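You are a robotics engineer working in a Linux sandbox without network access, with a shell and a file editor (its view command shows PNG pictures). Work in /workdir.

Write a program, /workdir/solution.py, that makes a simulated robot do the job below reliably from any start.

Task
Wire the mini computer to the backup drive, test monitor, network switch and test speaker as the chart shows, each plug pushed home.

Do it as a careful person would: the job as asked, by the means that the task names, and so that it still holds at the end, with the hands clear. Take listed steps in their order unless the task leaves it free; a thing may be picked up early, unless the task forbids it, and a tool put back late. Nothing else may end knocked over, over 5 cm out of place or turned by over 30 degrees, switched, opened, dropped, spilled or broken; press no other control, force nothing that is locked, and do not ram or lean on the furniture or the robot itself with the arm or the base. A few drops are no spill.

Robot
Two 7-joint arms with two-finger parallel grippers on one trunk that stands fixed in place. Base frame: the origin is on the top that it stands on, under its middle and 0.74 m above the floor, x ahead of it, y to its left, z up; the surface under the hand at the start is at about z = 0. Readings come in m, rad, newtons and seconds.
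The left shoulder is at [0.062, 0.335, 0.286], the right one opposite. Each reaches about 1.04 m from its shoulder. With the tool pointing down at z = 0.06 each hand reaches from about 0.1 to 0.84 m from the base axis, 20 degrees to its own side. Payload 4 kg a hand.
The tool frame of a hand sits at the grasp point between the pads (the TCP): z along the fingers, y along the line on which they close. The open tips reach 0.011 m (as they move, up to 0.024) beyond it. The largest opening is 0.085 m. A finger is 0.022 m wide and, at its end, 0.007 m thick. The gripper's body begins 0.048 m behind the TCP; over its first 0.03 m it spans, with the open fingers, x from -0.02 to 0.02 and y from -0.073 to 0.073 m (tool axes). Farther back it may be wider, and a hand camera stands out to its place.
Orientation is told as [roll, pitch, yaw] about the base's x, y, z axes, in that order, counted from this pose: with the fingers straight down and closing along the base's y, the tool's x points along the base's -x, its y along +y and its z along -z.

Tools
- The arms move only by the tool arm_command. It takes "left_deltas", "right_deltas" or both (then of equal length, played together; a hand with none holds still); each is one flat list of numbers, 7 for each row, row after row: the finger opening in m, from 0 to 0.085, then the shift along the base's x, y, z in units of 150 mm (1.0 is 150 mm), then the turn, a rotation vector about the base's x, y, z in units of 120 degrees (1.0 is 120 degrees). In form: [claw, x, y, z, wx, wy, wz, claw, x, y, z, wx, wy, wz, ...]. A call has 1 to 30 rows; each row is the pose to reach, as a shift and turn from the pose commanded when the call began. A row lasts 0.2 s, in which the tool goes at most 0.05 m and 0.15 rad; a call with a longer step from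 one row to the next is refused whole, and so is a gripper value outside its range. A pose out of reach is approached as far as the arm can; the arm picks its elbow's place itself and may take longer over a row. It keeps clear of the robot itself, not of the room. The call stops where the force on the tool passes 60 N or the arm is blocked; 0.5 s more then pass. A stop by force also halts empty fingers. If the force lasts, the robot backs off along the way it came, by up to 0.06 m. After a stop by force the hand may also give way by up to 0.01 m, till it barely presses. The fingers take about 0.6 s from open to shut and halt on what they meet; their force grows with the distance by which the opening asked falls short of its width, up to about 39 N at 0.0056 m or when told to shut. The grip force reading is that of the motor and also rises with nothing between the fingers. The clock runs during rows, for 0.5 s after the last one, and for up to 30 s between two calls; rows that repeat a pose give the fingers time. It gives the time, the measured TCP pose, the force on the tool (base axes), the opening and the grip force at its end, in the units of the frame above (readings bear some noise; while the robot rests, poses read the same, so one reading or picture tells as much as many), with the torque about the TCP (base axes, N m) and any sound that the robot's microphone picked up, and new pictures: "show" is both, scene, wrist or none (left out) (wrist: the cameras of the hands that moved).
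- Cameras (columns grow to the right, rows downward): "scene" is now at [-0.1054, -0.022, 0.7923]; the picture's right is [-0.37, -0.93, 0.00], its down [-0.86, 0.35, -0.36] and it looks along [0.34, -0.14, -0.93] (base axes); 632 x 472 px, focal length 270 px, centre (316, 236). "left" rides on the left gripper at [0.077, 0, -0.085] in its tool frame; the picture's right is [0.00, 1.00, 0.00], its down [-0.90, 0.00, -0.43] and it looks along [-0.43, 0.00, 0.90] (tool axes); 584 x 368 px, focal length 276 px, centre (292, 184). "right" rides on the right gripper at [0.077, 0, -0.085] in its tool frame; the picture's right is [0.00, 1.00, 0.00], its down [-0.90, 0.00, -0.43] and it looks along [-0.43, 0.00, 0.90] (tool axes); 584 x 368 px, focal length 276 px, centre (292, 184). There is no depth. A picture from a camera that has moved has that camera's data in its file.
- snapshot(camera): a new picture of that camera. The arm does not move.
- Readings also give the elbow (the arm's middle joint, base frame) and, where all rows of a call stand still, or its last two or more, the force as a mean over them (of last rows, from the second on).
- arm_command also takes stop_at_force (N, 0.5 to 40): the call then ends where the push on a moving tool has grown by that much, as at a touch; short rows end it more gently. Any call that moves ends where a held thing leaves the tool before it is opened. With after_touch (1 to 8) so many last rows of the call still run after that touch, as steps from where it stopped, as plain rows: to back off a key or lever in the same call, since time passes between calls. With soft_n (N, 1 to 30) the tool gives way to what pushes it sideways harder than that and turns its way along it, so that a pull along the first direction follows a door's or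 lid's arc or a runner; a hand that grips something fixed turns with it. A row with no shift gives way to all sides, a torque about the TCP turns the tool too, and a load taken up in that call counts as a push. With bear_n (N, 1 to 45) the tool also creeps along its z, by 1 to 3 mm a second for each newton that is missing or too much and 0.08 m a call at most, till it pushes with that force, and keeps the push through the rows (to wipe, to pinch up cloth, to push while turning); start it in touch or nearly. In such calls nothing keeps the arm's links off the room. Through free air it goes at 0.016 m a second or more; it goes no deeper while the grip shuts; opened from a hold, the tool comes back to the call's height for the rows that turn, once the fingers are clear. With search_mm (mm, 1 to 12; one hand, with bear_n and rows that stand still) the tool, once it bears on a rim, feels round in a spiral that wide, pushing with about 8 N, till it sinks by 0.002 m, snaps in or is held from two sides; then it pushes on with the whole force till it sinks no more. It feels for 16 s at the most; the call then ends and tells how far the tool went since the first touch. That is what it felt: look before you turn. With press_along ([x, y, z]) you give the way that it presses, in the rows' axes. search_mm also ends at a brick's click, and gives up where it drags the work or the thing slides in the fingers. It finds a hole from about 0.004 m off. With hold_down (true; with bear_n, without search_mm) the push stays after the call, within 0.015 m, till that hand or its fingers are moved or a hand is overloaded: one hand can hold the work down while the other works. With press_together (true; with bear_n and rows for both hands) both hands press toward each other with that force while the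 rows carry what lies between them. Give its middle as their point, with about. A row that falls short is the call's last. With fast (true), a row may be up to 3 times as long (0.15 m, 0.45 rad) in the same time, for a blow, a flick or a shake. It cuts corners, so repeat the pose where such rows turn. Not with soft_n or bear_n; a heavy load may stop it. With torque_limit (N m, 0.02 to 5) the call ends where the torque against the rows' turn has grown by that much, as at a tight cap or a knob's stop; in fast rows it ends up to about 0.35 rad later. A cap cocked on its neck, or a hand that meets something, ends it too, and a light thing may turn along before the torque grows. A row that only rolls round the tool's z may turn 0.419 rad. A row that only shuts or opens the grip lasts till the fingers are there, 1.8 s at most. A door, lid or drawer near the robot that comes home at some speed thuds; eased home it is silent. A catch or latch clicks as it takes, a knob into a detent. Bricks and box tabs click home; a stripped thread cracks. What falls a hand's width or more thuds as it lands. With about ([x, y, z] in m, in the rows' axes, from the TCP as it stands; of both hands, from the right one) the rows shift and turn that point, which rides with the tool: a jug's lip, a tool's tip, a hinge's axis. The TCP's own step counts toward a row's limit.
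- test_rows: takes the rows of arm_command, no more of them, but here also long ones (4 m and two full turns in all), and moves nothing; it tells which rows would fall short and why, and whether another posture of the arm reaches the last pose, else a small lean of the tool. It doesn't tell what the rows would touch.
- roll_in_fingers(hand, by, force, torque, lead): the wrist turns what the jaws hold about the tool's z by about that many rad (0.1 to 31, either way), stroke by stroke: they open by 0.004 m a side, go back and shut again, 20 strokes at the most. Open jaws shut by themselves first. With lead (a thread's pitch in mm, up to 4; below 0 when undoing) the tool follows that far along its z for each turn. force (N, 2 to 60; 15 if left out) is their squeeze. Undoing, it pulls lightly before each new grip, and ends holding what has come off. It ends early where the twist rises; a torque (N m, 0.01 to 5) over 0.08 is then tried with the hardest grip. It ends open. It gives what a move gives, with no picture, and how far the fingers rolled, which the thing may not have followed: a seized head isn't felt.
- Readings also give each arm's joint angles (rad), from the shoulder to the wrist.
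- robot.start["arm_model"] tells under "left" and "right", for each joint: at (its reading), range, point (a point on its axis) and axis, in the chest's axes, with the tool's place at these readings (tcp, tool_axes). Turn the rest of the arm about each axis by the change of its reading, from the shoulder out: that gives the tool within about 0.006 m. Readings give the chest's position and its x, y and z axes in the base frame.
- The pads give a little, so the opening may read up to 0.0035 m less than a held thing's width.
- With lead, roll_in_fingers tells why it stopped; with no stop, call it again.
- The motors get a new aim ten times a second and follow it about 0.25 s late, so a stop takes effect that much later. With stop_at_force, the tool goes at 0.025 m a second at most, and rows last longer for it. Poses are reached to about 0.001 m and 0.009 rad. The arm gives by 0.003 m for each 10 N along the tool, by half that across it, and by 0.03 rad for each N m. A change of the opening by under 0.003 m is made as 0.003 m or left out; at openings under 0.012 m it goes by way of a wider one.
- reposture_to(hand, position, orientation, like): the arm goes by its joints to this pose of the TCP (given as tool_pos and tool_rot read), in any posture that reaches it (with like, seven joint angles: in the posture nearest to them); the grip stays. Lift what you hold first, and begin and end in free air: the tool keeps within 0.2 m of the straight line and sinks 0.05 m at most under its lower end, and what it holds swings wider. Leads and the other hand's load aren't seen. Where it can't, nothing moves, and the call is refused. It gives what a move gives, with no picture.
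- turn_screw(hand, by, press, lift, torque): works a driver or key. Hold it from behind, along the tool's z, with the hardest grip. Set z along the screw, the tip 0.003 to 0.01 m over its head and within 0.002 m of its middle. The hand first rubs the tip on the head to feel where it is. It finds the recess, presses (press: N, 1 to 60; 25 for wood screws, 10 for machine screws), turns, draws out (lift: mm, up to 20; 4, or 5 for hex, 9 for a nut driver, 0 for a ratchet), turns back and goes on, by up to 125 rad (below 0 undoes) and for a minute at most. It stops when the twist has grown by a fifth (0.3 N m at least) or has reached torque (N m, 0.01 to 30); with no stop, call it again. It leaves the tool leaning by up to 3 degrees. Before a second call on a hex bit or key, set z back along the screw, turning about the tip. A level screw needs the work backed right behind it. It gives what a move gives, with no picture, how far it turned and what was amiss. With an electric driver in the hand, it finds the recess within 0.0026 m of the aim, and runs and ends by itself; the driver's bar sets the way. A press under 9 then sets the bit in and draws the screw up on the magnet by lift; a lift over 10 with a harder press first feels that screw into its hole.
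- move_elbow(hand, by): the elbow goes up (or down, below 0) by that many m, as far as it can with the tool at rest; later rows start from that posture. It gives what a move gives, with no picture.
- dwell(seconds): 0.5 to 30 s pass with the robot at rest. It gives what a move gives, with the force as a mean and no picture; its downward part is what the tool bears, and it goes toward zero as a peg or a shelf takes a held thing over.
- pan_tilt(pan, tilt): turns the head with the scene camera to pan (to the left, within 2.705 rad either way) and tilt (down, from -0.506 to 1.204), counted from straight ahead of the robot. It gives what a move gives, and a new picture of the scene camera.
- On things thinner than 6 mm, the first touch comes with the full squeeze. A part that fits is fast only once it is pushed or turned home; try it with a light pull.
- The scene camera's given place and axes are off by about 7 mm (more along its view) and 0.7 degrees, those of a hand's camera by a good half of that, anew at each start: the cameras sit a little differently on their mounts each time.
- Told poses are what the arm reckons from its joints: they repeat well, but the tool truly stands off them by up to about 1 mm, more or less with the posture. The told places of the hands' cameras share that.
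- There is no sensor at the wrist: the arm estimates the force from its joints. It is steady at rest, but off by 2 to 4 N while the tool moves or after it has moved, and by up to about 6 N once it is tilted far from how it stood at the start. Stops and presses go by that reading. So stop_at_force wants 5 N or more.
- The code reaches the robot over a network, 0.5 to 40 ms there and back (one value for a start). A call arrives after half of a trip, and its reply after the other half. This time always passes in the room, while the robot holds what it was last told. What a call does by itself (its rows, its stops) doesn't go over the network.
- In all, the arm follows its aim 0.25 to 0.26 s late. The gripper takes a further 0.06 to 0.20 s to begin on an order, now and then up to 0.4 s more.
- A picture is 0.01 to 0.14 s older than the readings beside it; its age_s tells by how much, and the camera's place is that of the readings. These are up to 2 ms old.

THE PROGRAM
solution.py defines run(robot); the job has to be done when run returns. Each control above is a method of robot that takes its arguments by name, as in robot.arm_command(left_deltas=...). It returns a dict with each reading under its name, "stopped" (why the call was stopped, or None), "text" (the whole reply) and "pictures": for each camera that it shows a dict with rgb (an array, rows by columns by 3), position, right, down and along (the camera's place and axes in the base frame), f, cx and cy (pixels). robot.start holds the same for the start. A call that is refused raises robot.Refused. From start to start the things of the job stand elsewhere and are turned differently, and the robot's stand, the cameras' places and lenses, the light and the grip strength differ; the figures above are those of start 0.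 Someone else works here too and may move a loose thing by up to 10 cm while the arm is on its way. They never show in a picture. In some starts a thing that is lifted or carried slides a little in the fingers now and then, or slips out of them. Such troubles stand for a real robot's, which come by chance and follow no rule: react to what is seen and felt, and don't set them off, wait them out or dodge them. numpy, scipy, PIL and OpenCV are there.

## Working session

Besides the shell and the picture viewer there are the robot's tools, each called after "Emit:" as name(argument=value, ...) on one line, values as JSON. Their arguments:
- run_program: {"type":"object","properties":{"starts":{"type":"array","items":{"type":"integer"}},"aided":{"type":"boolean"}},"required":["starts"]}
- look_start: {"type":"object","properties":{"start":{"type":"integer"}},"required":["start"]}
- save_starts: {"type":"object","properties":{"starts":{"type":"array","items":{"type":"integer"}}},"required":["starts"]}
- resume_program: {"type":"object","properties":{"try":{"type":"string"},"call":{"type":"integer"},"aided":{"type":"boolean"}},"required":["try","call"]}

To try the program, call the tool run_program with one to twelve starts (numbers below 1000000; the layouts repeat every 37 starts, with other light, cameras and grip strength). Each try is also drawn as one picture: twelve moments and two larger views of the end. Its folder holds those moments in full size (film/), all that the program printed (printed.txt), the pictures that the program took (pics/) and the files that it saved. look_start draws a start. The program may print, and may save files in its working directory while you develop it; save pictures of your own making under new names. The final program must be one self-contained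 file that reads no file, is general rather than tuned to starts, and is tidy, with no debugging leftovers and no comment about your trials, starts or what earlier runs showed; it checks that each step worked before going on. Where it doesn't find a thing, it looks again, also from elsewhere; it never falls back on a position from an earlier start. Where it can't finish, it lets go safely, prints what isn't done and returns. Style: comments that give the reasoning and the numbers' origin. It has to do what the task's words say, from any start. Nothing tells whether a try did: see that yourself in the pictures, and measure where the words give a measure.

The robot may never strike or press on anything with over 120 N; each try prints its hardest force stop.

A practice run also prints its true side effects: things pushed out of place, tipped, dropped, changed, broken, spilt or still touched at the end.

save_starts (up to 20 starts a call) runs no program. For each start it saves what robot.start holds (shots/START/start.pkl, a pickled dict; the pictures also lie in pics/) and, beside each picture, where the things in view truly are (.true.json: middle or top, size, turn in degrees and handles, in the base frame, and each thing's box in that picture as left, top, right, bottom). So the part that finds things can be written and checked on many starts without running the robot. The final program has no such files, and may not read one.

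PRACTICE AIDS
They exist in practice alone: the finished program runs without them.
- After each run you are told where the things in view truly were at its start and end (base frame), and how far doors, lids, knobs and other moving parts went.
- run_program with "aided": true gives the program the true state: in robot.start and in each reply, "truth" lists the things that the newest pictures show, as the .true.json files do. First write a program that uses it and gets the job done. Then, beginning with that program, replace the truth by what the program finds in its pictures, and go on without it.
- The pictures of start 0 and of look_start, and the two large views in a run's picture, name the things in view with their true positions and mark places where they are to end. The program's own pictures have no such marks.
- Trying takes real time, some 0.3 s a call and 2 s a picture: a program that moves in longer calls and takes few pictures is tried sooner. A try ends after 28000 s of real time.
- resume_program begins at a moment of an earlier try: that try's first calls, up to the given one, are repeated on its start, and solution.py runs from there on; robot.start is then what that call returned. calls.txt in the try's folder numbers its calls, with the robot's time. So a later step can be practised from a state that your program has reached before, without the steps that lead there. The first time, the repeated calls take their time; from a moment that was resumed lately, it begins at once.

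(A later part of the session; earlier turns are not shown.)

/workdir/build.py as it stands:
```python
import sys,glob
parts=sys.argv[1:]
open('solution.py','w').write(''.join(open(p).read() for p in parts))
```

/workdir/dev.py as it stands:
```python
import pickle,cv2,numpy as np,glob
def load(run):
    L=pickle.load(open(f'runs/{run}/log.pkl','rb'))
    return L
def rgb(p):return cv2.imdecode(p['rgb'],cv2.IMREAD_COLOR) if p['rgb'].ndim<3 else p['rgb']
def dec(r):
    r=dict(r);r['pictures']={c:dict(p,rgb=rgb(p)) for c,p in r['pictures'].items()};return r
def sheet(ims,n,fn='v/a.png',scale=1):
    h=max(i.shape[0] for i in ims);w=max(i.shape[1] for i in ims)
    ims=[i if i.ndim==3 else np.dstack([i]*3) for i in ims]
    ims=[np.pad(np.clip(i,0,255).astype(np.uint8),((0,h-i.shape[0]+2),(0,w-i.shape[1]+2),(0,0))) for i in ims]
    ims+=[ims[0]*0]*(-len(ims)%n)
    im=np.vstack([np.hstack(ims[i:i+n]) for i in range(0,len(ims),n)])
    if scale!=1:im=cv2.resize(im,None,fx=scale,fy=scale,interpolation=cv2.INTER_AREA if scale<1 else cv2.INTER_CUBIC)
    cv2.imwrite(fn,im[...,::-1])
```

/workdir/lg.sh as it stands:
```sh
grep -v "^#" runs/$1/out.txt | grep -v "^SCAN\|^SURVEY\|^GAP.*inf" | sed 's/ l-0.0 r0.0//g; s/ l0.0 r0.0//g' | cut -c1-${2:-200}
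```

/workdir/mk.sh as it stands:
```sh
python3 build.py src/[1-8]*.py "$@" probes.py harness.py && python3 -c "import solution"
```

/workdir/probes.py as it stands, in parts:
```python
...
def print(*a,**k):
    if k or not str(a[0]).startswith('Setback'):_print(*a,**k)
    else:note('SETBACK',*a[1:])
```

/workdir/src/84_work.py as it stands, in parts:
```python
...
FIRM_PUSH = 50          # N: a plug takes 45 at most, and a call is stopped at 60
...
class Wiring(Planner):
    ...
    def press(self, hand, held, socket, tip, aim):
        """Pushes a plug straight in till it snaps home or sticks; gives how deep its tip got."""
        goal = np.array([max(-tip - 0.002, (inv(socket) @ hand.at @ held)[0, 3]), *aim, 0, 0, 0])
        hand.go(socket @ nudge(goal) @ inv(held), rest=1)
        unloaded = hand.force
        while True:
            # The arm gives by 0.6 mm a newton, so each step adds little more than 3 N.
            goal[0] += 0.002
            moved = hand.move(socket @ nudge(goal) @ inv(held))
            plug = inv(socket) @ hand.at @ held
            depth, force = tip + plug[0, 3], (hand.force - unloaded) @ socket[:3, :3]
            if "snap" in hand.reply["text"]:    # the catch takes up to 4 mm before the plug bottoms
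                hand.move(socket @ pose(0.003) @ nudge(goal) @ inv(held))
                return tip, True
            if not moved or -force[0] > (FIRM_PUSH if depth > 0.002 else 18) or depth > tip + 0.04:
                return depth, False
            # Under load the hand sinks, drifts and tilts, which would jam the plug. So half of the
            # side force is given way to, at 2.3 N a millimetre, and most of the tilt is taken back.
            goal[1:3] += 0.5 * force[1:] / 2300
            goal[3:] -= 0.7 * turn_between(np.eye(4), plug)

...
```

View /workdir/v/a.png

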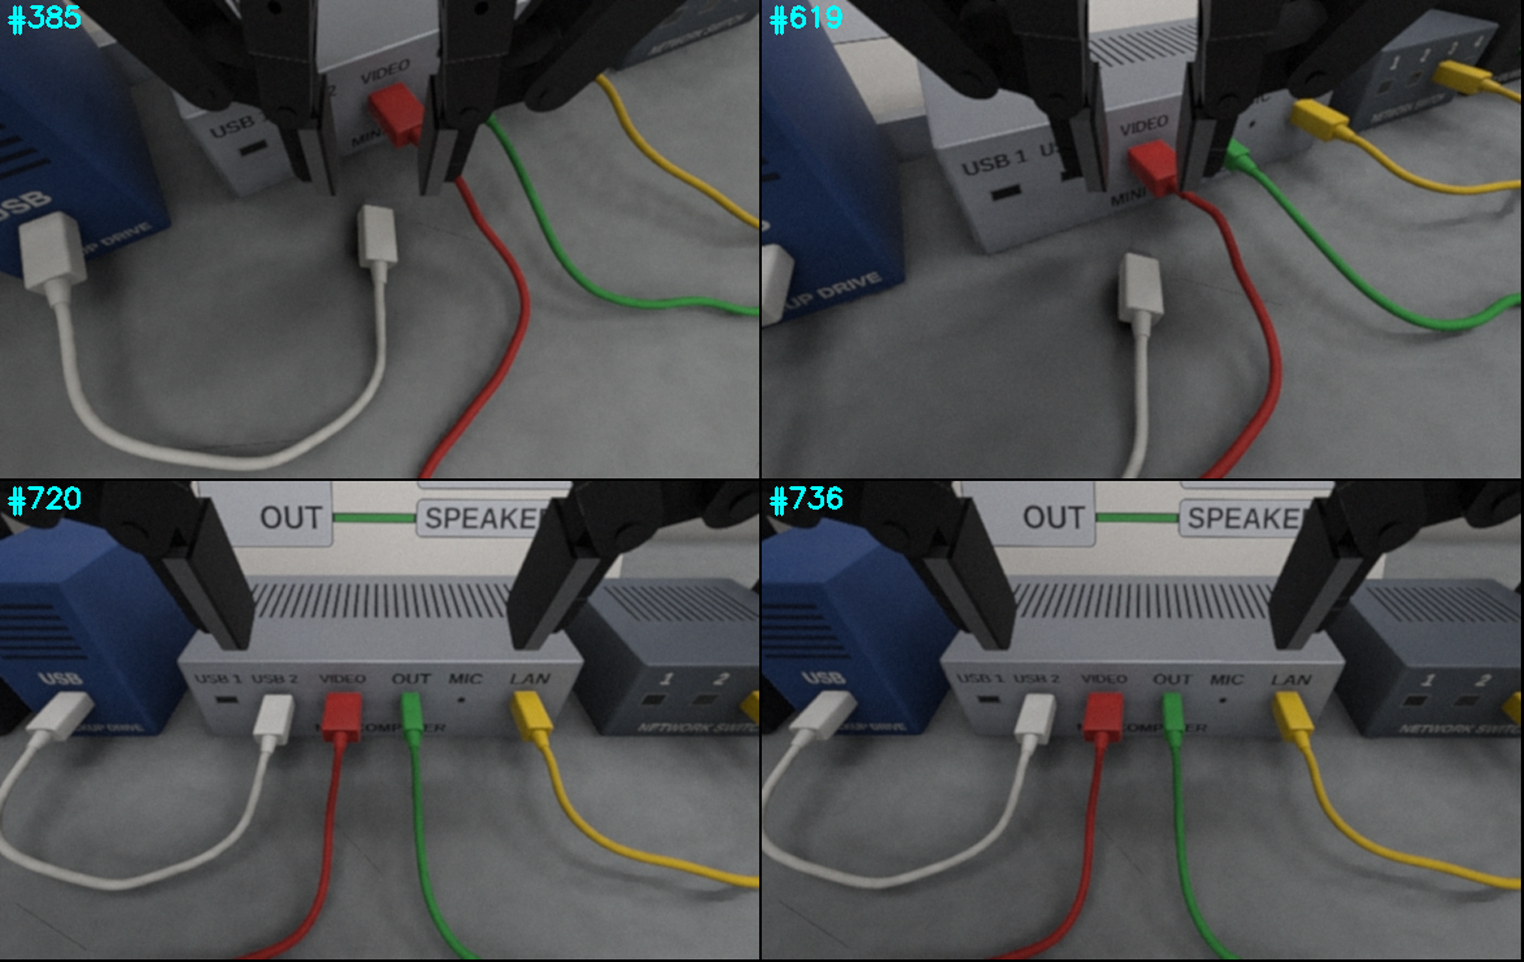

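```bash
cd /workdir && cat > t18.py <<'E'
from off import *
import sys
run=sys.argv[1];col=sys.argv[2];want=list(map(int,sys.argv[3:]))
for n,name,kw,r in load(run):
    if r['pictures'] and (n in want or not want):
        for t in r.get('truth',[]):
            if t['name']==col+' plug':print(n,{k:v for k,v in t.items() if k not in('name','box','boxes')})
E
python3 t18.py 015_start14 white 385 619 720 736; grep -n "^#3[67][0-9]" runs/015_start14/out.txt | cut -c1-200
```

```text
385 {'centre': [0.344, 0.05, 0.009], 'size': [0.017, 0.011, 0.039], 'yaw': -115.0, 'tilt': 88, 'foot_top_z': [0.0, 0.017]}
385 {'centre': [0.388, 0.182, 0.036], 'size': [0.017, 0.011, 0.039], 'yaw': -90.0, 'tilt': 90, 'foot_top_z': [0.03, 0.042]}
619 {'centre': [0.343, 0.048, 0.009], 'size': [0.017, 0.011, 0.039], 'yaw': -116.0, 'tilt': 88, 'foot_top_z': [0.0, 0.017]}
619 {'centre': [0.388, 0.182, 0.036], 'size': [0.017, 0.011, 0.039], 'yaw': -90.0, 'tilt': 90, 'foot_top_z': [0.03, 0.042]}
720 {'centre': [0.387, 0.056, 0.035], 'size': [0.017, 0.011, 0.039], 'yaw': -90.0, 'tilt': 94, 'foot_top_z': [0.028, 0.042]}
720 {'centre': [0.388, 0.182, 0.036], 'size': [0.017, 0.011, 0.039], 'yaw': -90.0, 'tilt': 91, 'foot_top_z': [0.03, 0.042]}
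736 {'centre': [0.387, 0.056, 0.035], 'size': [0.017, 0.011, 0.039], 'yaw': -90.0, 'tilt': 93, 'foot_top_z': [0.029, 0.042]}
736 {'centre': [0.388, 0.182, 0.036], 'size': [0.017, 0.011, 0.039], 'yaw': -90.0, 'tilt': 91, 'foot_top_z': [0.03, 0.042]}
443:#360 arm l t666 (335.9 7.5 163.3 | y-0.0 l-14.9 r0.2) F [-0.4  0.1 -1.9] o85.2 q [ 0.7  0.6 -0.   1.6 -0.2  1.2  2.5] ey0.18 
444:#361 arm l t667 (336.1 7.7 163.8 | y-0.0 l-14.8 r0.1) F [-0.5  0.2 -1.9] o85.2 q [ 0.7  0.6 -0.   1.6 -0.2  1.2  2.5] ey0.18 PIC
447:#362 arm l t676 (331.3 50.6 270.1 | y-0.0 l-15.0 r0.0) F [ 0.1  0.5 -3.2] o85.2 q [ 0.7  0.4 -0.   1.5 -0.2  1.4  2.5] ey0.24 
448:#363 rep l t678 (420.3 280.2 380.5 | y34.9 l-0.2 r-0.1) F [-0.5 -0.1 -1.8] o85.2 q [ 0.1  0.1  0.   1.5 -0.   1.5  2.4] ey0.33 
449:#364 rep r t689 (324.2 -23.1 270.1 | y-59.4 l10.0 r0.0) F [ 1.  -1.4  0.1] o85.2 q [ 1.   0.3 -0.   1.6  0.2  1.3  1.1] ey-0.22 
450:#365 arm r t690 (326.5 31.5 160.0 | y-59.4 l10.1 r-0.2) F [0.4 0.2 0.3] o24.0 q [ 1.   0.5 -0.   1.6  0.2  1.1  1. ] ey-0.15 
451:#366 arm r t694 (326.8 31.3 90.1 | y-59.4 l10.1 r-0.2) F [-0.2  0.3 -0.4] o24.0 q [1.  0.7 0.  1.7 0.2 0.9 0.9] ey-0.11 PIC
452:#367 arm r t696 (326.1 31.1 59.9 | y-57.9 l10.0 r-0.2) F [ 0.6 -0.8 -0.8] o24.0 q [1.  0.7 0.  1.7 0.2 0.8 0.9] ey-0.10 
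453:#368 arm r t698 (326.5 32.0 30.7 | y-57.9 l10.1 r-0.1) F [ 2.2 -0.7  3.9] o24.0 q [1.  0.8 0.  1.8 0.2 0.7 0.9] ey-0.08 
454:#369 arm r t700 (325.8 31.4 30.7 | y-57.9 l10.2 r-0.2) F [ 0.9 -1.1  3.9] o17.2 q [1.  0.8 0.  1.8 0.2 0.7 0.9] ey-0.08 
456:#370 arm r t705 (321.8 56.5 100.5 | y-0.1 l10.4 r-0.1) F [ 1.1 -0.3 -0.2] o17.2 q [ 0.9  0.6 -0.2  1.8  0.5  0.7  1.7] ey-0.15 
457:#371 arm r t708 (321.9 56.4 37.8 | y-0.2 l10.6 r-0.2) F [-0.7 -0.4  0.5] o16.8 q [ 1.   0.7 -0.2  1.9  0.5  0.5  1.6] ey-0.11  stopped in row 7 (right hand): the force on the tool changed by as mu
458:#372 arm r t710 (321.9 56.4 37.7 | y-0.2 l10.1 r-0.1) F [-0.8 -0.5 -0.2] o20.8 q [ 1.   0.7 -0.2  1.9  0.5  0.6  1.6] ey-0.11 
459:#373 arm r t712 (326.0 59.3 34.4 | y0.2 l6.7 r0.0) F [ 1.3 -1.3  1.5] o20.8 q [ 0.9  0.7 -0.2  1.8  0.5  0.6  1.7] ey-0.12 PIC stopped in row 5 (right hand): the force on the tool changed by as mu
461:#374 arm r t714 (322.8 -4.3 269.0 | y0.2 l6.7 r0.1) F [ 0.5  0.6 -1.4] o20.8 q [ 0.6  0.3 -0.4  1.7  0.2  1.1  2. ] ey-0.27 
462:#375 rep r t716 (329.1 -48.8 270.5 | y-0.0 l19.9 r0.0) F [ 0.6  1.3 -1.5] o20.8 q [ 1.   0.1 -0.   1.9  0.4  1.   1.9] ey-0.29 
463:#376 arm r t717 (332.2 -5.5 159.9 | y0.3 l19.9 r-0.3) F [0.9 0.  0. ] o85.2 q [ 1.1  0.4 -0.   2.   0.5  0.7  1.6] ey-0.20 
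464:#377 arm r t719 (333.3 -5.7 130.9 | y0.4 l19.9 r-0.1) F [ 1.1  0.2 -0.9] o85.2 q [ 1.1  0.4 -0.   2.1  0.6  0.6  1.6] ey-0.18 PIC
467:#378 arm r t721 (328.4 -49.4 270.1 | y0.4 l19.9 r0.1) F [ 1.7  1.1 -1.7] o85.2 q [ 1.   0.1 -0.1  1.9  0.4  0.9  1.9] ey-0.30 
468:#379 rep r t723 (331.6 -30.7 269.5 | y0.0 l-15.3 r-0.1) F [-1.2 -1.9 -0.7] o85.2 q [ 0.7  0.4  0.   1.5 -0.2  1.4  2.5] ey-0.22 
```

```bash
cd /workdir && python3 - <<'E'
p='src/84_work.py';s=open(p).read()
old='''            if not moved or -force[0] > (FIRM_PUSH if depth > 0.002 else 18) or depth > tip + 0.04:
                return depth, False
'''
new='''            # Held up at the front it has missed; the first 2.5 mm of the socket take up to 20 N.
            limit = np.interp(depth, [0.0003, 0.0015, 0.003], [18, 30, FIRM_PUSH])
            if not moved or -force[0] > limit or depth > tip + 0.04:
                return depth, False
'''
assert old in s;open(p,'w').write(s.replace(old,new))
E
sh mk.sh
```

```text
(no output)
```

Emit:
run_program(starts=[0,1,2,3,4,5,6,7,8,9], aided=true)

```text
start 0: the program ran to its end; ended at 981 s after 446 calls; force stops 0; side effects: none; picture: runs/016_start0/film.png
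truly, at the start (base frame, m): white usb lead middle [0.235, 0.106, 0.003]; white plug middle [0.256, 0.016, 0.006], turned -127.0 degrees; white plug middle [0.328, 0.112, 0.006], turned -127.0 degrees; red video lead middle [0.185, 0.13, 0.003]; red plug middle [0.314, -0.01, 0.006], turned -83.0 degrees; red plug middle [0.273, 0.3, 0.006], turned -83.0 degrees; yellow network lead middle [0.201, -0.213, 0.003]; yellow plug middle [0.285, -0.155, 0.007], turned -99.0 degrees; yellow plug middle [0.264, -0.293, 0.007], turned -99.0 degrees; green audio lead middle [0.2, -0.273, 0.003]; green plug middle [0.29, -0.092, 0.006], turned -83.0 degrees; green plug middle [0.332, -0.426, 0.006], turned -83.0 degrees; test speaker middle [0.447, -0.402, 0.075], turned -101.0 degrees; backup drive middle [0.454, 0.125, 0.055], turned -94.0 degrees; network switch middle [0.428, -0.254, 0.031], turned -91.0 degrees; mini computer middle [0.446, -0.052, 0.032], turned -93.0 degrees
truly, at the end (base frame, m): white usb lead middle [0.317, 0.065, 0.031]; white plug middle [0.388, 0.007, 0.036], turned -90.0 degrees; white plug middle [0.388, 0.124, 0.036], turned -90.0 degrees; red video lead middle [0.286, 0.132, 0.014]; red plug middle [0.388, -0.033, 0.036], turned -90.0 degrees; red plug middle [0.388, 0.299, 0.036], turned -90.0 degrees; yellow network lead middle [0.314, -0.207, 0.03]; yellow plug middle [0.391, -0.143, 0.036], turned -90.0 degrees; yellow plug middle [0.391, -0.271, 0.036], turned -90.0 degrees; green audio lead middle [0.277, -0.236, 0.014]; green plug middle [0.391, -0.073, 0.036], turned -90.0 degrees; green plug middle [0.391, -0.405, 0.036], turned -91.0 degrees; test monitor middle [0.459, 0.299, 0.101], turned -90.0 degrees; backup drive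 middle [0.459, 0.124, 0.055], turned -90.0 degrees; security module middle [0.232, -0.759, 0.019], turned -90.0 degrees; flash module middle [0.28, -0.759, 0.024], turned -90.0 degrees
All plugs are home.

start 1: the program ran to its end; ended at 915 s after 416 calls; force stops 1, the hardest at 60 N; side effects: none; picture: runs/016_start1/film.png
truly, at the start (base frame, m): white usb lead middle [0.239, 0.162, 0.003]; white plug middle [0.299, 0.092, 0.006], turned -99.0 degrees; white plug middle [0.318, 0.21, 0.006], turned -99.0 degrees; red video lead middle [0.206, 0.121, 0.003]; red plug middle [0.338, -0.016, 0.006], turned -81.0 degrees; red plug middle [0.287, 0.293, 0.006], turned -81.0 degrees; yellow network lead middle [0.272, -0.205, 0.003]; yellow plug middle [0.357, -0.147, 0.007], turned -99.0 degrees; yellow plug middle [0.336, -0.285, 0.007], turned -99.0 degrees; green audio lead middle [0.173, -0.185, 0.003]; green plug middle [0.241, 0.005, 0.006], turned -76.0 degrees; green plug middle [0.322, -0.321, 0.006], turned -76.0 degrees; test speaker middle [0.444, -0.377, 0.075], turned -98.0 degrees; network switch middle [0.458, -0.213, 0.031], turned -90.0 degrees; backup drive middle [0.439, 0.177, 0.055], turned -94.0 degrees; test monitor middle [0.458, 0.334, 0.101], turned -90.0 degrees
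truly, at the end (base frame, m): white usb lead middle [0.317, 0.117, 0.031]; white plug middle [0.388, 0.059, 0.036], turned -90.0 degrees; white plug middle [0.388, 0.176, 0.036], turned -90.0 degrees; red video lead middle [0.284, 0.175, 0.014]; red plug middle [0.388, 0.019, 0.036], turned -90.0 degrees; red plug middle [0.388, 0.334, 0.036], turned -90.0 degrees; yellow network lead middle [0.315, -0.16, 0.031]; yellow plug middle [0.391, -0.092, 0.036], turned -90.0 degrees; yellow plug middle [0.391, -0.229, 0.036], turned -90.0 degrees; green audio lead middle [0.287, -0.202, 0.014]; green plug middle [0.391, -0.021, 0.036], turned -90.0 degrees; green plug middle [0.391, -0.381, 0.036], turned -90.0 degrees; test monitor middle [0.459, 0.334, 0.101], turned -90.0 degrees; backup drive middle [0.459, 0.176, 0.055], turned -90.0 degrees; security module middle [0.232, -0.709, 0.019], turned -90.0 degrees; coin cell middle [0.28, -0.759, 0.014], turned -90.0 degrees
All plugs are home.

start 2: the program ran to its end; ended at 963 s after 433 calls; force stops 0; side effects: none; picture: runs/016_start2/film.png
truly, at the start (base frame, m): white usb lead middle [0.233, 0.102, 0.005]; white plug middle [0.327, 0.088, 0.006], turned -59.0 degrees; white plug middle [0.26, 0.19, 0.006], turned -58.0 degrees; red video lead middle [0.226, 0.106, 0.004]; red plug middle [0.327, -0.055, 0.006], turned -92.0 degrees; red plug middle [0.342, 0.258, 0.006], turned -92.0 degrees; yellow network lead middle [0.193, -0.143, 0.003]; yellow plug middle [0.264, -0.069, 0.007], turned -86.0 degrees; yellow plug middle [0.272, -0.209, 0.007], turned -86.0 degrees; green audio lead middle [0.181, -0.179, 0.003]; green plug middle [0.307, -0.02, 0.006], turned -95.0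 degrees; green plug middle [0.278, -0.356, 0.006], turned -95.0 degrees; network switch middle [0.441, -0.211, 0.031], turned -86.0 degrees; test speaker middle [0.449, -0.356, 0.075], turned -84.0 degrees; backup drive middle [0.457, 0.18, 0.055], turned -93.0 degrees; mini computer middle [0.458, -0.001, 0.032], turned -90.0 degrees
truly, at the end (base frame, m): white usb lead middle [0.317, 0.121, 0.031]; white plug middle [0.388, 0.061, 0.036], turned -90.0 degrees; white plug middle [0.388, 0.18, 0.036], turned -91.0 degrees; red video lead middle [0.281, 0.177, 0.015]; red plug middle [0.388, 0.021, 0.036], turned -90.0 degrees; red plug middle [0.388, 0.335, 0.036], turned -90.0 degrees; yellow network lead middle [0.315, -0.158, 0.03]; yellow plug middle [0.391, -0.089, 0.036], turned -90.0 degrees; yellow plug middle [0.391, -0.227, 0.036], turned -90.0 degrees; green audio lead middle [0.28, -0.188, 0.014]; green plug middle [0.391, -0.019, 0.036], turned -90.0 degrees; green plug middle [0.391, -0.357, 0.036], turned -90.0 degrees; test monitor middle [0.459, 0.335, 0.101], turned -90.0 degrees; backup drive middle [0.459, 0.18, 0.055], turned -90.0 degrees; security module middle [0.232, -0.709, 0.019], turned -90.0 degrees; coin cell middle [0.28, -0.759, 0.014], turned -90.0 degrees
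All plugs are home.

start 3: the program ran to its end; ended at 1438 s after 587 calls; force stops 0; side effects: none; picture: runs/016_start3/film.png
truly, at the start (base frame, m): white usb lead middle [0.237, 0.156, 0.003]; white plug middle [0.265, 0.067, 0.006], turned -122.0 degrees; white plug middle [0.329, 0.169, 0.006], turned -122.0 degrees; red video lead middle [0.218, 0.199, 0.003]; red plug middle [0.329, 0.057, 0.006], turned -88.0 degrees; red plug middle [0.318, 0.369, 0.006], turned -88.0 degrees; yellow network lead middle [0.206, -0.167, 0.003]; yellow plug middle [0.25, -0.075, 0.007], turned -68.0 degrees; yellow plug middle [0.302, -0.204, 0.007], turned -68.0 degrees; green audio lead middle [0.181, -0.197, 0.003]; green plug middle [0.24, -0.004, 0.006], turned -73.0 degrees; green plug middle [0.337, -0.325, 0.006], turned -73.0 degrees; backup drive middle [0.444, 0.177, 0.055], turned -93.0 degrees; test speaker middle [0.457, -0.364, 0.075], turned -92.0 degrees; test monitor middle [0.458, 0.334, 0.101], turned -90.0 degrees; network switch middle [0.429, -0.223, 0.031], turned -90.0 degrees
truly, at the end (base frame, m): white usb lead middle [0.323, 0.142, 0.046]; white plug middle [0.388, 0.056, 0.036], turned -94.0 degrees; white plug middle [0.364, 0.193, 0.037], turned -94.0 degrees; red video lead middle [0.302, 0.162, 0.041]; red plug middle [0.387, 0.016, 0.035], turned -92.0 degrees; red plug middle [0.388, 0.335, 0.036], turned -90.0 degrees; yellow network lead middle [0.316, -0.167, 0.03]; yellow plug middle [0.39, -0.095, 0.036], turned -90.0 degrees; yellow plug middle [0.39, -0.24, 0.036], turned -91.0 degrees; green audio lead middle [0.281, -0.195, 0.014]; green plug middle [0.391, -0.025, 0.036], turned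 -90.0 degrees; green plug middle [0.391, -0.366, 0.036], turned -90.0 degrees; test monitor middle [0.459, 0.335, 0.101], turned -90.0 degrees; backup drive middle [0.434, 0.185, 0.055], turned -98.0 degrees; security module middle [0.232, -0.709, 0.019], turned -90.0 degrees; coin cell middle [0.28, -0.759, 0.014], turned -90.0 degrees
All plugs are home.

start 4: the program ran to its end; ended at 1463 s after 521 calls; force stops 0; side effects: none; picture: runs/016_start4/film.png
truly, at the start (base frame, m): white usb lead middle [0.207, 0.018, 0.003]; white plug middle [0.267, -0.053, 0.006], turned -100.0 degrees; white plug middle [0.288, 0.065, 0.006], turned -100.0 degrees; red video lead middle [0.236, 0.135, 0.004]; red plug middle [0.347, -0.021, 0.006], turned -90.0 degrees; red plug middle [0.344, 0.292, 0.006], turned -90.0 degrees; yellow network lead middle [0.232, -0.174, 0.003]; yellow plug middle [0.332, -0.149, 0.007], turned -118.0 degrees; yellow plug middle [0.265, -0.272, 0.007], turned -118.0 degrees; green audio lead middle [0.163, -0.278, 0.003]; green plug middle [0.244, -0.093, 0.006], turned -80.0 degrees; green plug middle [0.302, -0.424, 0.006], turned -80.0 degrees; test speaker middle [0.435, -0.466, 0.075], turned -101.0 degrees; network switch middle [0.436, -0.319, 0.031], turned -80.0 degrees; backup drive middle [0.446, 0.074, 0.055], turned -86.0 degrees; mini computer middle [0.443, -0.108, 0.032], turned -89.0 degrees
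truly, at the end (base frame, m): white usb lead middle [0.318, 0.013, 0.028]; white plug middle [0.388, -0.047, 0.036], turned -90.0 degrees; white plug middle [0.388, 0.075, 0.036], turned -90.0 degrees; red video lead middle [0.266, 0.106, 0.017]; red plug middle [0.38, -0.023, 0.009], turned -89.0 degrees; red plug middle [0.388, 0.234, 0.036], turned -90.0 degrees; yellow network lead middle [0.314, -0.262, 0.03]; yellow plug middle [0.39, -0.197, 0.036], turned -91.0 degrees; yellow plug middle [0.39, -0.328, 0.036], turned -91.0 degrees; green audio lead middle [0.281, -0.292, 0.013]; green plug middle [0.391, -0.127, 0.036], turned -90.0 degrees; green plug middle [0.391, -0.473, 0.036], turned -90.0 degrees; test monitor middle [0.459, 0.235, 0.101], turned -90.0 degrees; backup drive middle [0.459, 0.075, 0.055], turned -90.0 degrees; security module middle [0.232, -0.809, 0.019], turned -90.0 degrees; network card middle [0.267, -0.747, 0.04], turned -90.0 degrees
Not done: computer VIDEO

start 5: the program ran to its end; ended at 3014 s after 1336 calls; force stops 1, the hardest at 60 N; side effects: none; picture: runs/016_start5/film.png
truly, at the start (base frame, m): white usb lead middle [0.235, 0.15, 0.004]; white plug middle [0.272, 0.066, 0.006], turned -116.0 degrees; white plug middle [0.327, 0.175, 0.006], turned -114.0 degrees; red video lead middle [0.238, 0.198, 0.004]; red plug middle [0.354, 0.048, 0.006], turned -87.0 degrees; red plug middle [0.336, 0.36, 0.006], turned -86.0 degrees; yellow network lead middle [0.249, -0.122, 0.004]; yellow plug middle [0.331, -0.054, 0.007], turned -95.0 degrees; yellow plug middle [0.319, -0.193, 0.007], turned -95.0 degrees; green audio lead middle [0.182, -0.234, 0.003]; green plug middle [0.26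, -0.048, 0.006], turned -79.0 degrees; green plug middle [0.324, -0.378, 0.006], turned -79.0 degrees; backup drive middle [0.458, 0.181, 0.055], turned -90.0 degrees; network switch middle [0.449, -0.204, 0.031], turned -89.0 degrees; test speaker middle [0.448, -0.354, 0.075], turned -83.0 degrees; test monitor middle [0.458, 0.334, 0.101], turned -90.0 degrees
truly, at the end (base frame, m): white usb lead middle [0.316, 0.132, 0.028]; white plug middle [0.388, 0.077, 0.036], turned -90.0 degrees; white plug middle [0.388, 0.184, 0.036], turned -91.0 degrees; red video lead middle [0.297, 0.168, 0.02]; red plug middle [0.381, 0.012, 0.018], turned -32.0 degrees; red plug middle [0.388, 0.335, 0.036], turned -90.0 degrees; yellow network lead middle [0.316, -0.151, 0.029]; yellow plug middle [0.39, -0.073, 0.036], turned -89.0 degrees; yellow plug middle [0.39, -0.22, 0.036], turned -90.0 degrees; green audio lead middle [0.282, -0.175, 0.013]; green plug middle [0.391, -0.35, 0.036], turned -90.0 degrees; test monitor middle [0.459, 0.335, 0.101], turned -90.0 degrees; backup drive middle [0.458, 0.183, 0.055], turned -91.0 degrees; mini computer middle [0.459, 0.015, 0.032], turned -90.0 degrees; security module middle [0.232, -0.709, 0.019], turned -90.0 degrees; coin cell middle [0.28, -0.759, 0.014], turned -90.0 degrees
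Not done: computer VIDEO

start 6: the program ran to its end; ended at 914 s after 411 calls; force stops 1, the hardest at 60 N; side effects: none; picture: runs/016_start6/film.png
truly, at the start (base frame, m): white usb lead middle [0.238, 0.115, 0.003]; white plug middle [0.318, 0.068, 0.006], turned -81.0 degrees; white plug middle [0.298, 0.186, 0.006], turned -81.0 degrees; red video lead middle [0.172, 0.145, 0.003]; red plug middle [0.312, 0.016, 0.006], turned -78.0 degrees; red plug middle [0.244, 0.322, 0.006], turned -78.0 degrees; yellow network lead middle [0.197, -0.16, 0.003]; yellow plug middle [0.282, -0.104, 0.007], turned -100.0 degrees; yellow plug middle [0.259, -0.242, 0.007], turned -100.0 degrees; green audio lead middle [0.19, -0.24, 0.003]; green plug middle [0.271, -0.055, 0.006], turned -80.0 degrees; green plug middle [0.33, -0.386, 0.006], turned -80.0 degrees; backup drive middle [0.435, 0.177, 0.055], turned -94.0 degrees; mini computer middle [0.458, -0.001, 0.032], turned -90.0 degrees; test monitor middle [0.458, 0.334, 0.101], turned -90.0 degrees; wiring chart middle [0.672, 0.024, 0.133], turned -93.0 degrees
truly, at the end (base frame, m): white usb lead middle [0.317, 0.118, 0.032]; white plug middle [0.388, 0.061, 0.036], turned -90.0 degrees; white plug middle [0.388, 0.175, 0.036], turned -90.0 degrees; red video lead middle [0.281, 0.178, 0.015]; red plug middle [0.388, 0.021, 0.036], turned -90.0 degrees; red plug middle [0.388, 0.335, 0.036], turned -90.0 degrees; yellow network lead middle [0.318, -0.164, 0.031]; yellow plug middle [0.39, -0.089, 0.036], turned -90.0 degrees; yellow plug middle [0.39, -0.239, 0.036], turned -90.0 degrees; green audio lead middle [0.283, -0.192, 0.014]; green plug middle [0.391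, -0.019, 0.036], turned -90.0 degrees; green plug middle [0.391, -0.363, 0.036], turned -91.0 degrees; test monitor middle [0.459, 0.335, 0.101], turned -90.0 degrees; backup drive middle [0.459, 0.175, 0.055], turned -90.0 degrees; security module middle [0.232, -0.709, 0.019], turned -90.0 degrees; coin cell middle [0.28, -0.759, 0.014], turned -90.0 degrees
All plugs are home.

start 7: the program ran to its end; ended at 871 s after 394 calls; force stops 0; side effects: none; picture: runs/016_start7/film.png
truly, at the start (base frame, m): white usb lead middle [0.23, 0.14, 0.003]; white plug middle [0.289, 0.068, 0.006], turned -99.0 degrees; white plug middle [0.31, 0.187, 0.006], turned -101.0 degrees; red video lead middle [0.229, 0.174, 0.003]; red plug middle [0.33, 0.01, 0.006], turned -95.0 degrees; red plug middle [0.35, 0.322, 0.006], turned -94.0 degrees; yellow network lead middle [0.208, -0.11, 0.005]; yellow plug middle [0.299, -0.06, 0.007], turned -103.0 degrees; yellow plug middle [0.263, -0.195, 0.007], turned -104.0 degrees; green audio lead middle [0.201, -0.191, 0.003]; green plug middle [0.315, -0.024, 0.006], turned -89.0 degrees; green plug middle [0.314, -0.36, 0.006], turned -90.0 degrees; backup drive middle [0.458, 0.181, 0.055], turned -90.0 degrees; test speaker middle [0.445, -0.352, 0.075], turned -94.0 degrees; test monitor middle [0.458, 0.334, 0.101], turned -90.0 degrees; network switch middle [0.44, -0.209, 0.031], turned -89.0 degrees
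truly, at the end (base frame, m): white usb lead middle [0.318, 0.118, 0.03]; white plug middle [0.388, 0.055, 0.036], turned -90.0 degrees; white plug middle [0.388, 0.181, 0.036], turned -90.0 degrees; red video lead middle [0.283, 0.174, 0.014]; red plug middle [0.388, 0.015, 0.036], turned -90.0 degrees; red plug middle [0.388, 0.335, 0.036], turned -90.0 degrees; yellow network lead middle [0.314, -0.16, 0.028]; yellow plug middle [0.391, -0.095, 0.036], turned -90.0 degrees; yellow plug middle [0.39, -0.226, 0.036], turned -90.0 degrees; green audio lead middle [0.277, -0.189, 0.014]; green plug middle [0.391, -0.025, 0.036], turned -90.0 degrees; green plug middle [0.391, -0.353, 0.036], turned -90.0 degrees; test monitor middle [0.459, 0.335, 0.101], turned -90.0 degrees; backup drive middle [0.459, 0.181, 0.055], turned -90.0 degrees; security module middle [0.232, -0.709, 0.019], turned -90.0 degrees; coin cell middle [0.28, -0.759, 0.014], turned -90.0 degrees
All plugs are home.

start 8: the program ran to its end; ended at 837 s after 385 calls; force stops 0; side effects: none; picture: runs/016_start8/film.png
truly, at the start (base frame, m): white usb lead middle [0.254, 0.148, 0.003]; white plug middle [0.31, 0.074, 0.006], turned -103.0 degrees; white plug middle [0.337, 0.191, 0.006], turned -103.0 degrees; red video lead middle [0.218, 0.184, 0.003]; red plug middle [0.327, 0.028, 0.006], turned -90.0 degrees; red plug middle [0.327, 0.341, 0.006], turned -90.0 degrees; yellow network lead middle [0.239, -0.184, 0.003]; yellow plug middle [0.304, -0.104, 0.007], turned -82.0 degrees; yellow plug middle [0.322, -0.243, 0.007], turned -82.0 degrees; green audio lead middle [0.187, -0.182, 0.003]; green plug middle [0.304, -0.018, 0.006], turned -92.0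 degrees; green plug middle [0.293, -0.354, 0.006], turned -92.0 degrees; test speaker middle [0.458, -0.343, 0.075], turned -92.0 degrees; network switch middle [0.458, -0.213, 0.031], turned -90.0 degrees; backup drive middle [0.448, 0.176, 0.055], turned -89.0 degrees; mini computer middle [0.436, -0.004, 0.032], turned -96.0 degrees
truly, at the end (base frame, m): white usb lead middle [0.317, 0.117, 0.031]; white plug middle [0.388, 0.057, 0.036], turned -90.0 degrees; white plug middle [0.388, 0.176, 0.036], turned -90.0 degrees; red video lead middle [0.283, 0.179, 0.014]; red plug middle [0.388, 0.017, 0.036], turned -91.0 degrees; red plug middle [0.388, 0.34, 0.036], turned -90.0 degrees; yellow network lead middle [0.315, -0.16, 0.03]; yellow plug middle [0.39, -0.093, 0.036], turned -91.0 degrees; yellow plug middle [0.39, -0.229, 0.036], turned -90.0 degrees; green audio lead middle [0.275, -0.183, 0.014]; green plug middle [0.391, -0.023, 0.036], turned -90.0 degrees; green plug middle [0.391, -0.344, 0.036], turned -90.0 degrees; test monitor middle [0.459, 0.34, 0.101], turned -90.0 degrees; backup drive middle [0.459, 0.176, 0.055], turned -90.0 degrees; security module middle [0.232, -0.709, 0.019], turned -90.0 degrees; coin cell middle [0.28, -0.759, 0.014], turned -90.0 degrees
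All plugs are home.

start 9: the program ran to its end; ended at 926 s after 408 calls; force stops 0; side effects: none; picture: runs/016_start9/film.png
truly, at the start (base frame, m): white usb lead middle [0.235, -0.044, 0.003]; white plug middle [0.325, -0.067, 0.006], turned -64.0 degrees; white plug middle [0.273, 0.041, 0.006], turned -64.0 degrees; red video lead middle [0.167, 0.043, 0.003]; red plug middle [0.27, -0.118, 0.006], turned -92.0 degrees; red plug middle [0.282, 0.195, 0.006], turned -92.0 degrees; yellow network lead middle [0.234, -0.364, 0.003]; yellow plug middle [0.3, -0.285, 0.007], turned -84.0 degrees; yellow plug middle [0.316, -0.424, 0.007], turned -82.0 degrees; green audio lead middle [0.228, -0.329, 0.003]; green plug middle [0.341, -0.161, 0.006], turned -90.0 degrees; green plug middle [0.343, -0.497, 0.006], turned -90.0 degrees; test speaker middle [0.448, -0.504, 0.075], turned -93.0 degrees; backup drive middle [0.425, 0.021, 0.055], turned -86.0 degrees; mini computer middle [0.453, -0.158, 0.032], turned -92.0 degrees; wiring chart middle [0.661, -0.182, 0.133], turned -86.0 degrees
truly, at the end (base frame, m): white usb lead middle [0.318, -0.037, 0.031]; white plug middle [0.388, -0.098, 0.036], turned -90.0 degrees; white plug middle [0.388, 0.024, 0.036], turned -90.0 degrees; red video lead middle [0.283, 0.023, 0.015]; red plug middle [0.388, -0.138, 0.036], turned -90.0 degrees; red plug middle [0.388, 0.184, 0.036], turned -90.0 degrees; yellow network lead middle [0.314, -0.314, 0.03]; yellow plug middle [0.39, -0.248, 0.036], turned -90.0 degrees; yellow plug middle [0.39, -0.38, 0.036], turned -90.0 degrees; green audio lead middle [0.277, -0.34, 0.014]; green plug middle [0.391, -0.178, 0.036], turned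 -90.0 degrees; green plug middle [0.391, -0.504, 0.036], turned -90.0 degrees; test monitor middle [0.459, 0.184, 0.101], turned -90.0 degrees; network card middle [0.267, -0.797, 0.04], turned -90.0 degrees; backup drive middle [0.459, 0.023, 0.055], turned -90.0 degrees; security module middle [0.232, -0.859, 0.019], turned -90.0 degrees
All plugs are home.
```

```bash
cd /workdir; for s in 0 1 2 3 4 5 6 7 8 9; do echo "== $s: $(grep -c SETBACK runs/016_start$s/out.txt) setbacks; peaks $(grep PRESS runs/016_start$s/out.txt | sed 's/.*\] \(SNAP\|NO\) peak \([0-9]*\).*/\1\2/' | tr '\n' ' ')"; done; grep -h "passed\|60 N" runs/016_start[156]/out.txt | cut -c1-260
```

```text
== 0: 0 setbacks; peaks SNAP24 SNAP15 SNAP19 SNAP18 SNAP18 SNAP18 SNAP13 SNAP24 
== 1: 0 setbacks; peaks SNAP25 SNAP16 SNAP24 SNAP15 SNAP13 SNAP15 SNAP22 SNAP23 
== 2: 1 setbacks; peaks SNAP21 SNAP19 SNAP23 SNAP14 SNAP18 SNAP18 SNAP16 SNAP21 
== 3: 3 setbacks; peaks SNAP15 SNAP22 SNAP18 SNAP18 SNAP17 SNAP17 SNAP14 SNAP10 
== 4: 9 setbacks; peaks SNAP20 SNAP16 SNAP25 SNAP16 SNAP14 SNAP16 SNAP23 
== 5: 16 setbacks; peaks SNAP22 SNAP23 SNAP17 NO50 SNAP16 SNAP22 SNAP20 SNAP27 NO20 NO21 NO18 NO18 SNAP32 
== 6: 0 setbacks; peaks SNAP30 SNAP17 SNAP13 SNAP23 SNAP17 SNAP13 SNAP25 SNAP27 
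== 7: 0 setbacks; peaks SNAP19 SNAP19 SNAP18 SNAP20 SNAP22 SNAP25 SNAP12 SNAP19 
== 8: 0 setbacks; peaks SNAP22 SNAP21 SNAP21 SNAP19 SNAP16 SNAP15 SNAP17 SNAP13 
== 9: 0 setbacks; peaks SNAP21 SNAP28 SNAP19 SNAP16 SNAP13 SNAP27 SNAP18 SNAP20 
#392 arm l t838 (380.0 -375.0 60.3 | y0.6 l20.9 r-15.2) F [-0.9  0.1 -0.5] o14.8 q [1.3 1.1 0.  0.9 0.4 0.8 1.6] ey-0.03  stopped in row 2 (left hand): the force on the tool passed its limit at 60 N (the readings are from after the stop); the commanded pose is
#165 arm r t389 (293.2 39.6 29.7 | y-43.5 l0.1 r0.1) F [ 0.4 -1.9  1.7] o20.0 q [ 1.   0.7 -0.   1.9  0.1  0.6  1.3] ey-0.11  stopped in row 1 (right hand): the force on the tool passed its limit at 60 N (the readings are from after the stop); the commanded po
#91 arm l t219 (384.9 60.9 58.1 | y0.5 l5.6 r-0.3) F [2.  0.7 2.4] o21.8 q [ 0.7  0.6 -0.1  2.   0.2  0.5  2.2] ey0.18  stopped in row 2 (left hand): the force on the tool passed its limit at 60 N (the readings are from after the stop); the commanded pose is n
```

```bash
cd /workdir && sh lg.sh 016_start3 260 | head -60
```

```text
DEV {'drive': '(386 182 y-3)', 'monitor': '(400 336 y1)', 'computer': '(386 -4 y1)', 'switch': '(369 -222 y0)', 'speaker': '(397 -360 y-1)'}
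CHART ['USB 2', 'USB', 'VIDEO', 'VIDEO', 'LAN', '3', 'OUT', 'IN']
PLAN ('drive', 'USB') right ((15, 0.02, 0.001, 0.007), '(337 164 y-32)', '(400.5 176.8 36.0 | y0.2)', 0) cpu 31
HELD (-0.1 0.0 -0.6 | y-0.0) true (0.0 -0.4 0.5 | y-0.5 l-0.0 r0.2)
CARRIED true (-0.6 0.0 -0.3 | y-0.0 l0.0 r-0.1)
SHIFT 0.5
PRESS [0.  0.7] SNAP peak 15 [-0.1 -0.1 -0.1] [-15.  -2.   2.] -9.6:-0 -8.5:3 -7.1:5 -6.7:6 -5.9:6 -5.5:8 -4.9:11 -3.9:12 -1.6:11 -0.1:15
PLAN ('computer', 'VIDEO') right ((5, 0.02, 0.001, 0.007), '(341 58 y3)', '(400.5 19.7 36.0 | y0.1)', 0) cpu 35
HELD (-0.2 0.0 -0.2 | y-0.0 l0.1 r0.0) true (-1.1 -0.5 -0.0 | y0.2 l0.0 r0.2)
CARRIED true (-1.0 -0.3 -0.0 | y-0.0 l-0.1 r0.1)
SHIFT -0.5
PRESS [0.  0.7] SNAP peak 22 [-0.3  0.2  0.2] [-22.  -2.   2.] -9.6:3 -8.6:5 -8.0:6 -7.6:8 -7.1:11 -6.8:13 -5.5:13 -5.5:16 -5.0:21 -1.3:17 -0.3:22
PLAN ('computer', 'USB 2') right ((10, 0.015, 0.001, 0.007), '(275 29 y-57)', '(325.0 39.7 5.5 | y-0.0)', 0) ((5, 0.02, 0.001, 0.007), '(325 40 y0)', '(400.1 59.7 36.0 | y0.2)', 0) cpu 50
HELD (0.1 0.0 0.2 | y-0.0 l0.1 r0.0) true (-1.5 -0.6 0.5 | y0.2 l0.0 r-0.0)
SHIFT -12.0
HELD (0.3 0.0 -0.6 | y-0.0 l-0.2 r0.0) true (-4.5 0.1 0.5 | y0.1 l-0.0 r-0.1)
CARRIED true (-4.4 -0.6 0.8 | y-0.0)
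SHIFT -3.0
PRESS [0.  0.7] SNAP peak 18 [ 0.1  0.3 -0.7] [-18.  -2.  -0.] -9.4:-0 -8.2:1 -7.7:4 -6.9:6 -6.5:7 -6.4:11 -5.2:13 -5.0:15 -4.9:15 -3.6:16 -0.6:14 0.1:18
PLAN ('monitor', 'VIDEO') right ((10, 0.015, 0.0052, 0.007), '(330 160 y-23)', '(350.0 215.6 6.0 | y-0.0)', 0) ((15, 0.02, 0.001, 0.007), '(350 216 y0)', '(400.6 335.6 36.0 | y0.0)', 0) cpu 66
HELD (0.4 0.0 -1.3 | y-0.0) true (-1.2 -0.6 0.0 | y-0.1 l-0.0 r-0.0)
SETBACK the right arm was stopped on its way
PLAN ('monitor', 'VIDEO') right ((15, 0.02, 0.001, 0.007), '(321 210 y-10)', '(400.5 334.9 36.0 | y0.2)', 0) cpu 69
HELD (-0.9 0.0 -0.4 | y-0.0) true (-0.7 0.3 -0.0 | y-0.0 l-0.0 r0.3)
SETBACK the right arm was stopped on its way
PLAN ('monitor', 'VIDEO') right ((20, 0.024, 0.001, 0.0035), '(323 218 y-14)', '(325.0 235.3 6.0 | y-0.0)', 0) ((15, 0.02, 0.001, 0.007), '(325 235 y0)', '(400.9 335.3 36.0 | y-0.4)', 0) cpu 80
HELD (0.3 0.0 -0.5 | y-0.0 l0.1 r0.0) true (-1.1 -0.8 -0.0 | y0.0 l0.0 r0.1)
SHIFT -0.2
HELD (-0.2 0.0 -0.6 | y-0.0 l0.2 r0.0) true (-1.2 -0.2 0.0 | y0.1 l0.0 r-0.1)
CARRIED true (-1.5 -0.2 0.0 | y0.2 l0.0 r-0.0)
SHIFT 0.0
PRESS [0.  0.7] SNAP peak 18 [0.1 0.1 0.1] [-18.  -2.   0.] -9.6:-3 -8.6:2 -8.0:5 -7.6:7 -7.2:8 -6.8:9 -6.7:10 -5.3:12 -5.0:11 -4.7:12 -4.7:15 0.1:13 0.1:18
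SETBACK the right arm was stopped on its way
PLAN ('computer', 'LAN') right ((5, 0.02, 0.001, 0.007), '(259 -70 y22)', '(400.6 -94.5 36.0 | y-0.0)', 0) cpu 85
HELD (0.2 0.0 -0.1 | y-0.0) true (-1.3 -0.7 0.5 | y-0.0)
CARRIED true (-1.8 -0.1 0.1 | y-0.2 l0.1 r-0.1)
SHIFT -1.0
PRESS [0.  0.7] SNAP peak 17 [-0.8 -0.7  0.2] [-17.  -1.   3.] -12.8:-1 -11.7:3 -10.6:3 -9.3:5 -7.8:4 -6.9:7 -6.6:11 -5.9:12 -3.9:11 -1.9:13 -0.8:17
PLAN ('switch', '3') left ((10, 0.015, 0.001, 0.007), '(334 -235 y-15)', '(350.0 -259.3 6.5 | y-0.0)', 0) ((5, 0.02, 0.001, 0.007), '(350 -259 y0)', '(399.4 -239.3 36.0 | y0.2)', 0) cpu 89
HELD (-0.2 0.0 -0.4 | y-0.0 l0.1 r0.0) true (0.5 -0.8 0.5 | y-0.3 l0.0 r-0.1)
SHIFT -5.2
HELD (-0.5 0.0 0.4 | y-0.0) true (-4.2 -0.7 0.5 | y0.1 l0.0 r-0.2)
CARRIED true (-3.3 -0.2 0.4 | y0.6 l0.1 r-0.1)
SHIFT -4.0
PRESS [0.  0.7] SNAP peak 17 [ 1.1 -0.2  0.1] [-17.   2.   1.] -12.8:-1 -11.1:1 -9.8:2 -8.5:3 -7.9:5 -6.1:5 -5.1:6 -4.6:8 -4.6:10 -3.9:11 -2.7:13 -0.7:11 1.1:13 1.1:17
PLAN ('computer', 'OUT') left ((5, 0.02, 0.001, 0.007), '(249 -0 y17)', '(398.9 -24.3 36.0 | y0.2)', 0) cpu 93
HELD (0.3 0.0 -0.4 | y-0.0) true (-0.2 0.2 0.5 | y0.3 l0.0 r-0.0)
CARRIED true (0.2 -0.7 -0.1 | y0.5 l0.1 r-0.1)
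SHIFT 0.0
PRESS [0.  0.7] SNAP peak 14 [ 0.7 -0.3 -0.5] [-14.   2.   2.] -14.1:0 -11.6:-1 -9.8:-2 -9.2:2 -7.1:3 -5.9:3 -5.0:6 -4.1:7 -3.4:10 -2.3:10 0.2:10 0.7:14
PLAN ('speaker', 'IN') right ((0, 0.024, 0.001, 0.007), '(346 -322 y16)', '(350.0 -324.1 5.5 | y-0.0)', 0) cpu 120
HELD (0.4 0.0 -0.5 | y-0.0 l0.1 r0.0) true (-0.2 0.7 0.5 | y0.3 l0.0 r-0.0)
PLAN ('speaker', 'IN') left ((25, 0.02, 0.001, 0.007), '(349 -322 y5)', '(398.9 -364.2 36.0 | y0.9)', 0) cpu 122
HELD (0.1 0.0 -0.2 | y-0.0 l0.1 r0.0) true (-0.2 -0.9 0.5 | y-0.4 l0.0 r-0.1)
CARRIED true (0.8 -0.5 0.3 | y0.1 l0.1 r0.1)
SHIFT -0.5
PRESS [0.  0.7] SNAP peak 10 [ 0.1 -0.2 -0.2] [-9.  0.  1.] -13.8:-1 -12.4:1 -10.7:1 -9.1:3 -7.0:3 -5.9:5 -5.6:6 -4.7:8 -3.8:10 -1.4:8 0.1:9
GAP ('computer', 'OUT') -0.50 true (-0.1 -0.7 -0.0 | y-0.4)
GAP ('computer', 'USB 2') 1.00 true (-0.2 -0.5 -0.0 | y-4.4)
GAP ('computer', 'LAN') -0.75 true (-1.1 -0.7 -0.0 | y-0.4)
```

```bash
cd /workdir && sh lg.sh 016_start3 260 | tail -n +61; grep -n "stopped" runs/016_start3/out.txt | grep -v "changed by as much\|^.*SETBACK" | head; grep -B3 SETBACK runs/016_start3/out.txt | cut -c1-170; grep "PIC" runs/016_start3/out.txt | awk '{printf "%s ",$1}'
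```

```text
GAP ('computer', 'VIDEO') 0.75 true (-1.4 -0.1 -1.0 | y-2.4)
DEV {'drive': '(377 195 y-8)', 'monitor': '(401 335 y-0)', 'computer': '(399 -6 y0)', 'switch': '(399 -223 y0)', 'speaker': '(399 -364 y1)'}
GAP ('drive', 'USB') 0.25 true (-1.8 -1.3 1.0 | y4.0)
GAP ('monitor', 'VIDEO') -1.00 true (-2.4 -0.3 0.0 | y0.2)
GAP ('switch', '3') -1.75 true (-0.4 -0.8 0.0 | y-1.1)
GAP ('speaker', 'IN') -1.75 true (-0.2 -1.8 0.0 | y-0.9)
cpu 127
HELD (0.4 0.0 -1.3 | y-0.0 l-0.0 r0.0) true (-1.2 -0.6 0.0 | y-0.1 l-0.0 r-0.0)
#282 arm r t704 (326.6 202.3 94.1 | y-2.3 l9.6 r-1.8) F [-1.6 -1.1 -1.5] o3.2 q [ 1.1  0.9 -0.1  1.3  0.3  1.   1.7] ey-0.04  heard: thud stopped in row 8 (right hand): t
#283 arm r t706 (327.5 203.3 94.8 | y-2.3 l9.6 r-1.8) F [ 0.8 -0.9  1.2] o29.2 q [ 1.1  0.9 -0.1  1.3  0.3  1.   1.8] ey-0.04 
SETBACK the right arm was stopped on its way
--
#306 arm r t779 (296.8 213.8 94.6 | y-9.4 l14.8 r-0.1) F [ 2.  -4.8 -4.6] o21.6 q [ 1.3  0.8 -0.   1.3  0.3  1.   1.5] ey-0.03 
#307 arm r t780 (296.1 214.2 93.2 | y-9.5 l14.9 r0.0) F [ 2.  -3.4  1.2] o23.2 q [ 1.3  0.8 -0.   1.3  0.3  1.   1.5] ey-0.03  stopped in row 2 (right hand): the force on
#308 arm r t782 (296.3 215.2 93.4 | y-9.6 l15.1 r0.2) F [ 0.6 -1.3  2.1] o31.3 q [ 1.3  0.8 -0.   1.3  0.3  1.   1.5] ey-0.03 
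SETBACK the right arm was stopped on its way
--
#354 arm r t904 (348.3 -6.8 159.8 | y-0.0 l14.9 r-0.1) F [-2.4 -0.9  1.8] o0.0 q [1.  0.4 0.  1.9 0.3 0.7 1.9] ey-0.20 
#355 arm r t906 (348.4 -6.5 120.2 | y-0.0 l15.0 r0.0) F [ 0.2 -0.6  1.9] o0.0 q [1.  0.5 0.  2.  0.4 0.6 1.8] ey-0.18 PIC
#356 arm r t910 (348.8 -6.3 54.7 | y-0.0 l14.9 r0.0) F [-0.7 -0.2  1.6] o0.0 q [1.1 0.6 0.1 2.1 0.4 0.4 1.8] ey-0.12  stopped in row 3 (right hand): the force on the tool
SETBACK the right arm was stopped on its way
#4 #5 #10 #11 #16 #20 #25 #29 #32 #36 #40 #44 #49 #53 #60 #64 #71 #76 #81 #85 #101 #105 #112 #116 #120 #124 #141 #145 #149 #153 #157 #162 #167 #171 #175 #179 #184 #188 #192 #196 #200 #205 #209 #213 #220 #223 #241 #245 #252 #257 #261 #265 #269 #273 #278 #287 #292 #296 #301 #305 #312 #317 #322 #329 #332 #351 #355 #360 #364 #371 #375 #379 #383 #401 #405 #412 #416 #423 #427 #431 #435 #442 #445 #465 #469 #473 #477 #495 #499 #506 #510 #515 #526 #530 #534 #538 #555 #559 #564 #568 #572 #576 #581 #585 
```

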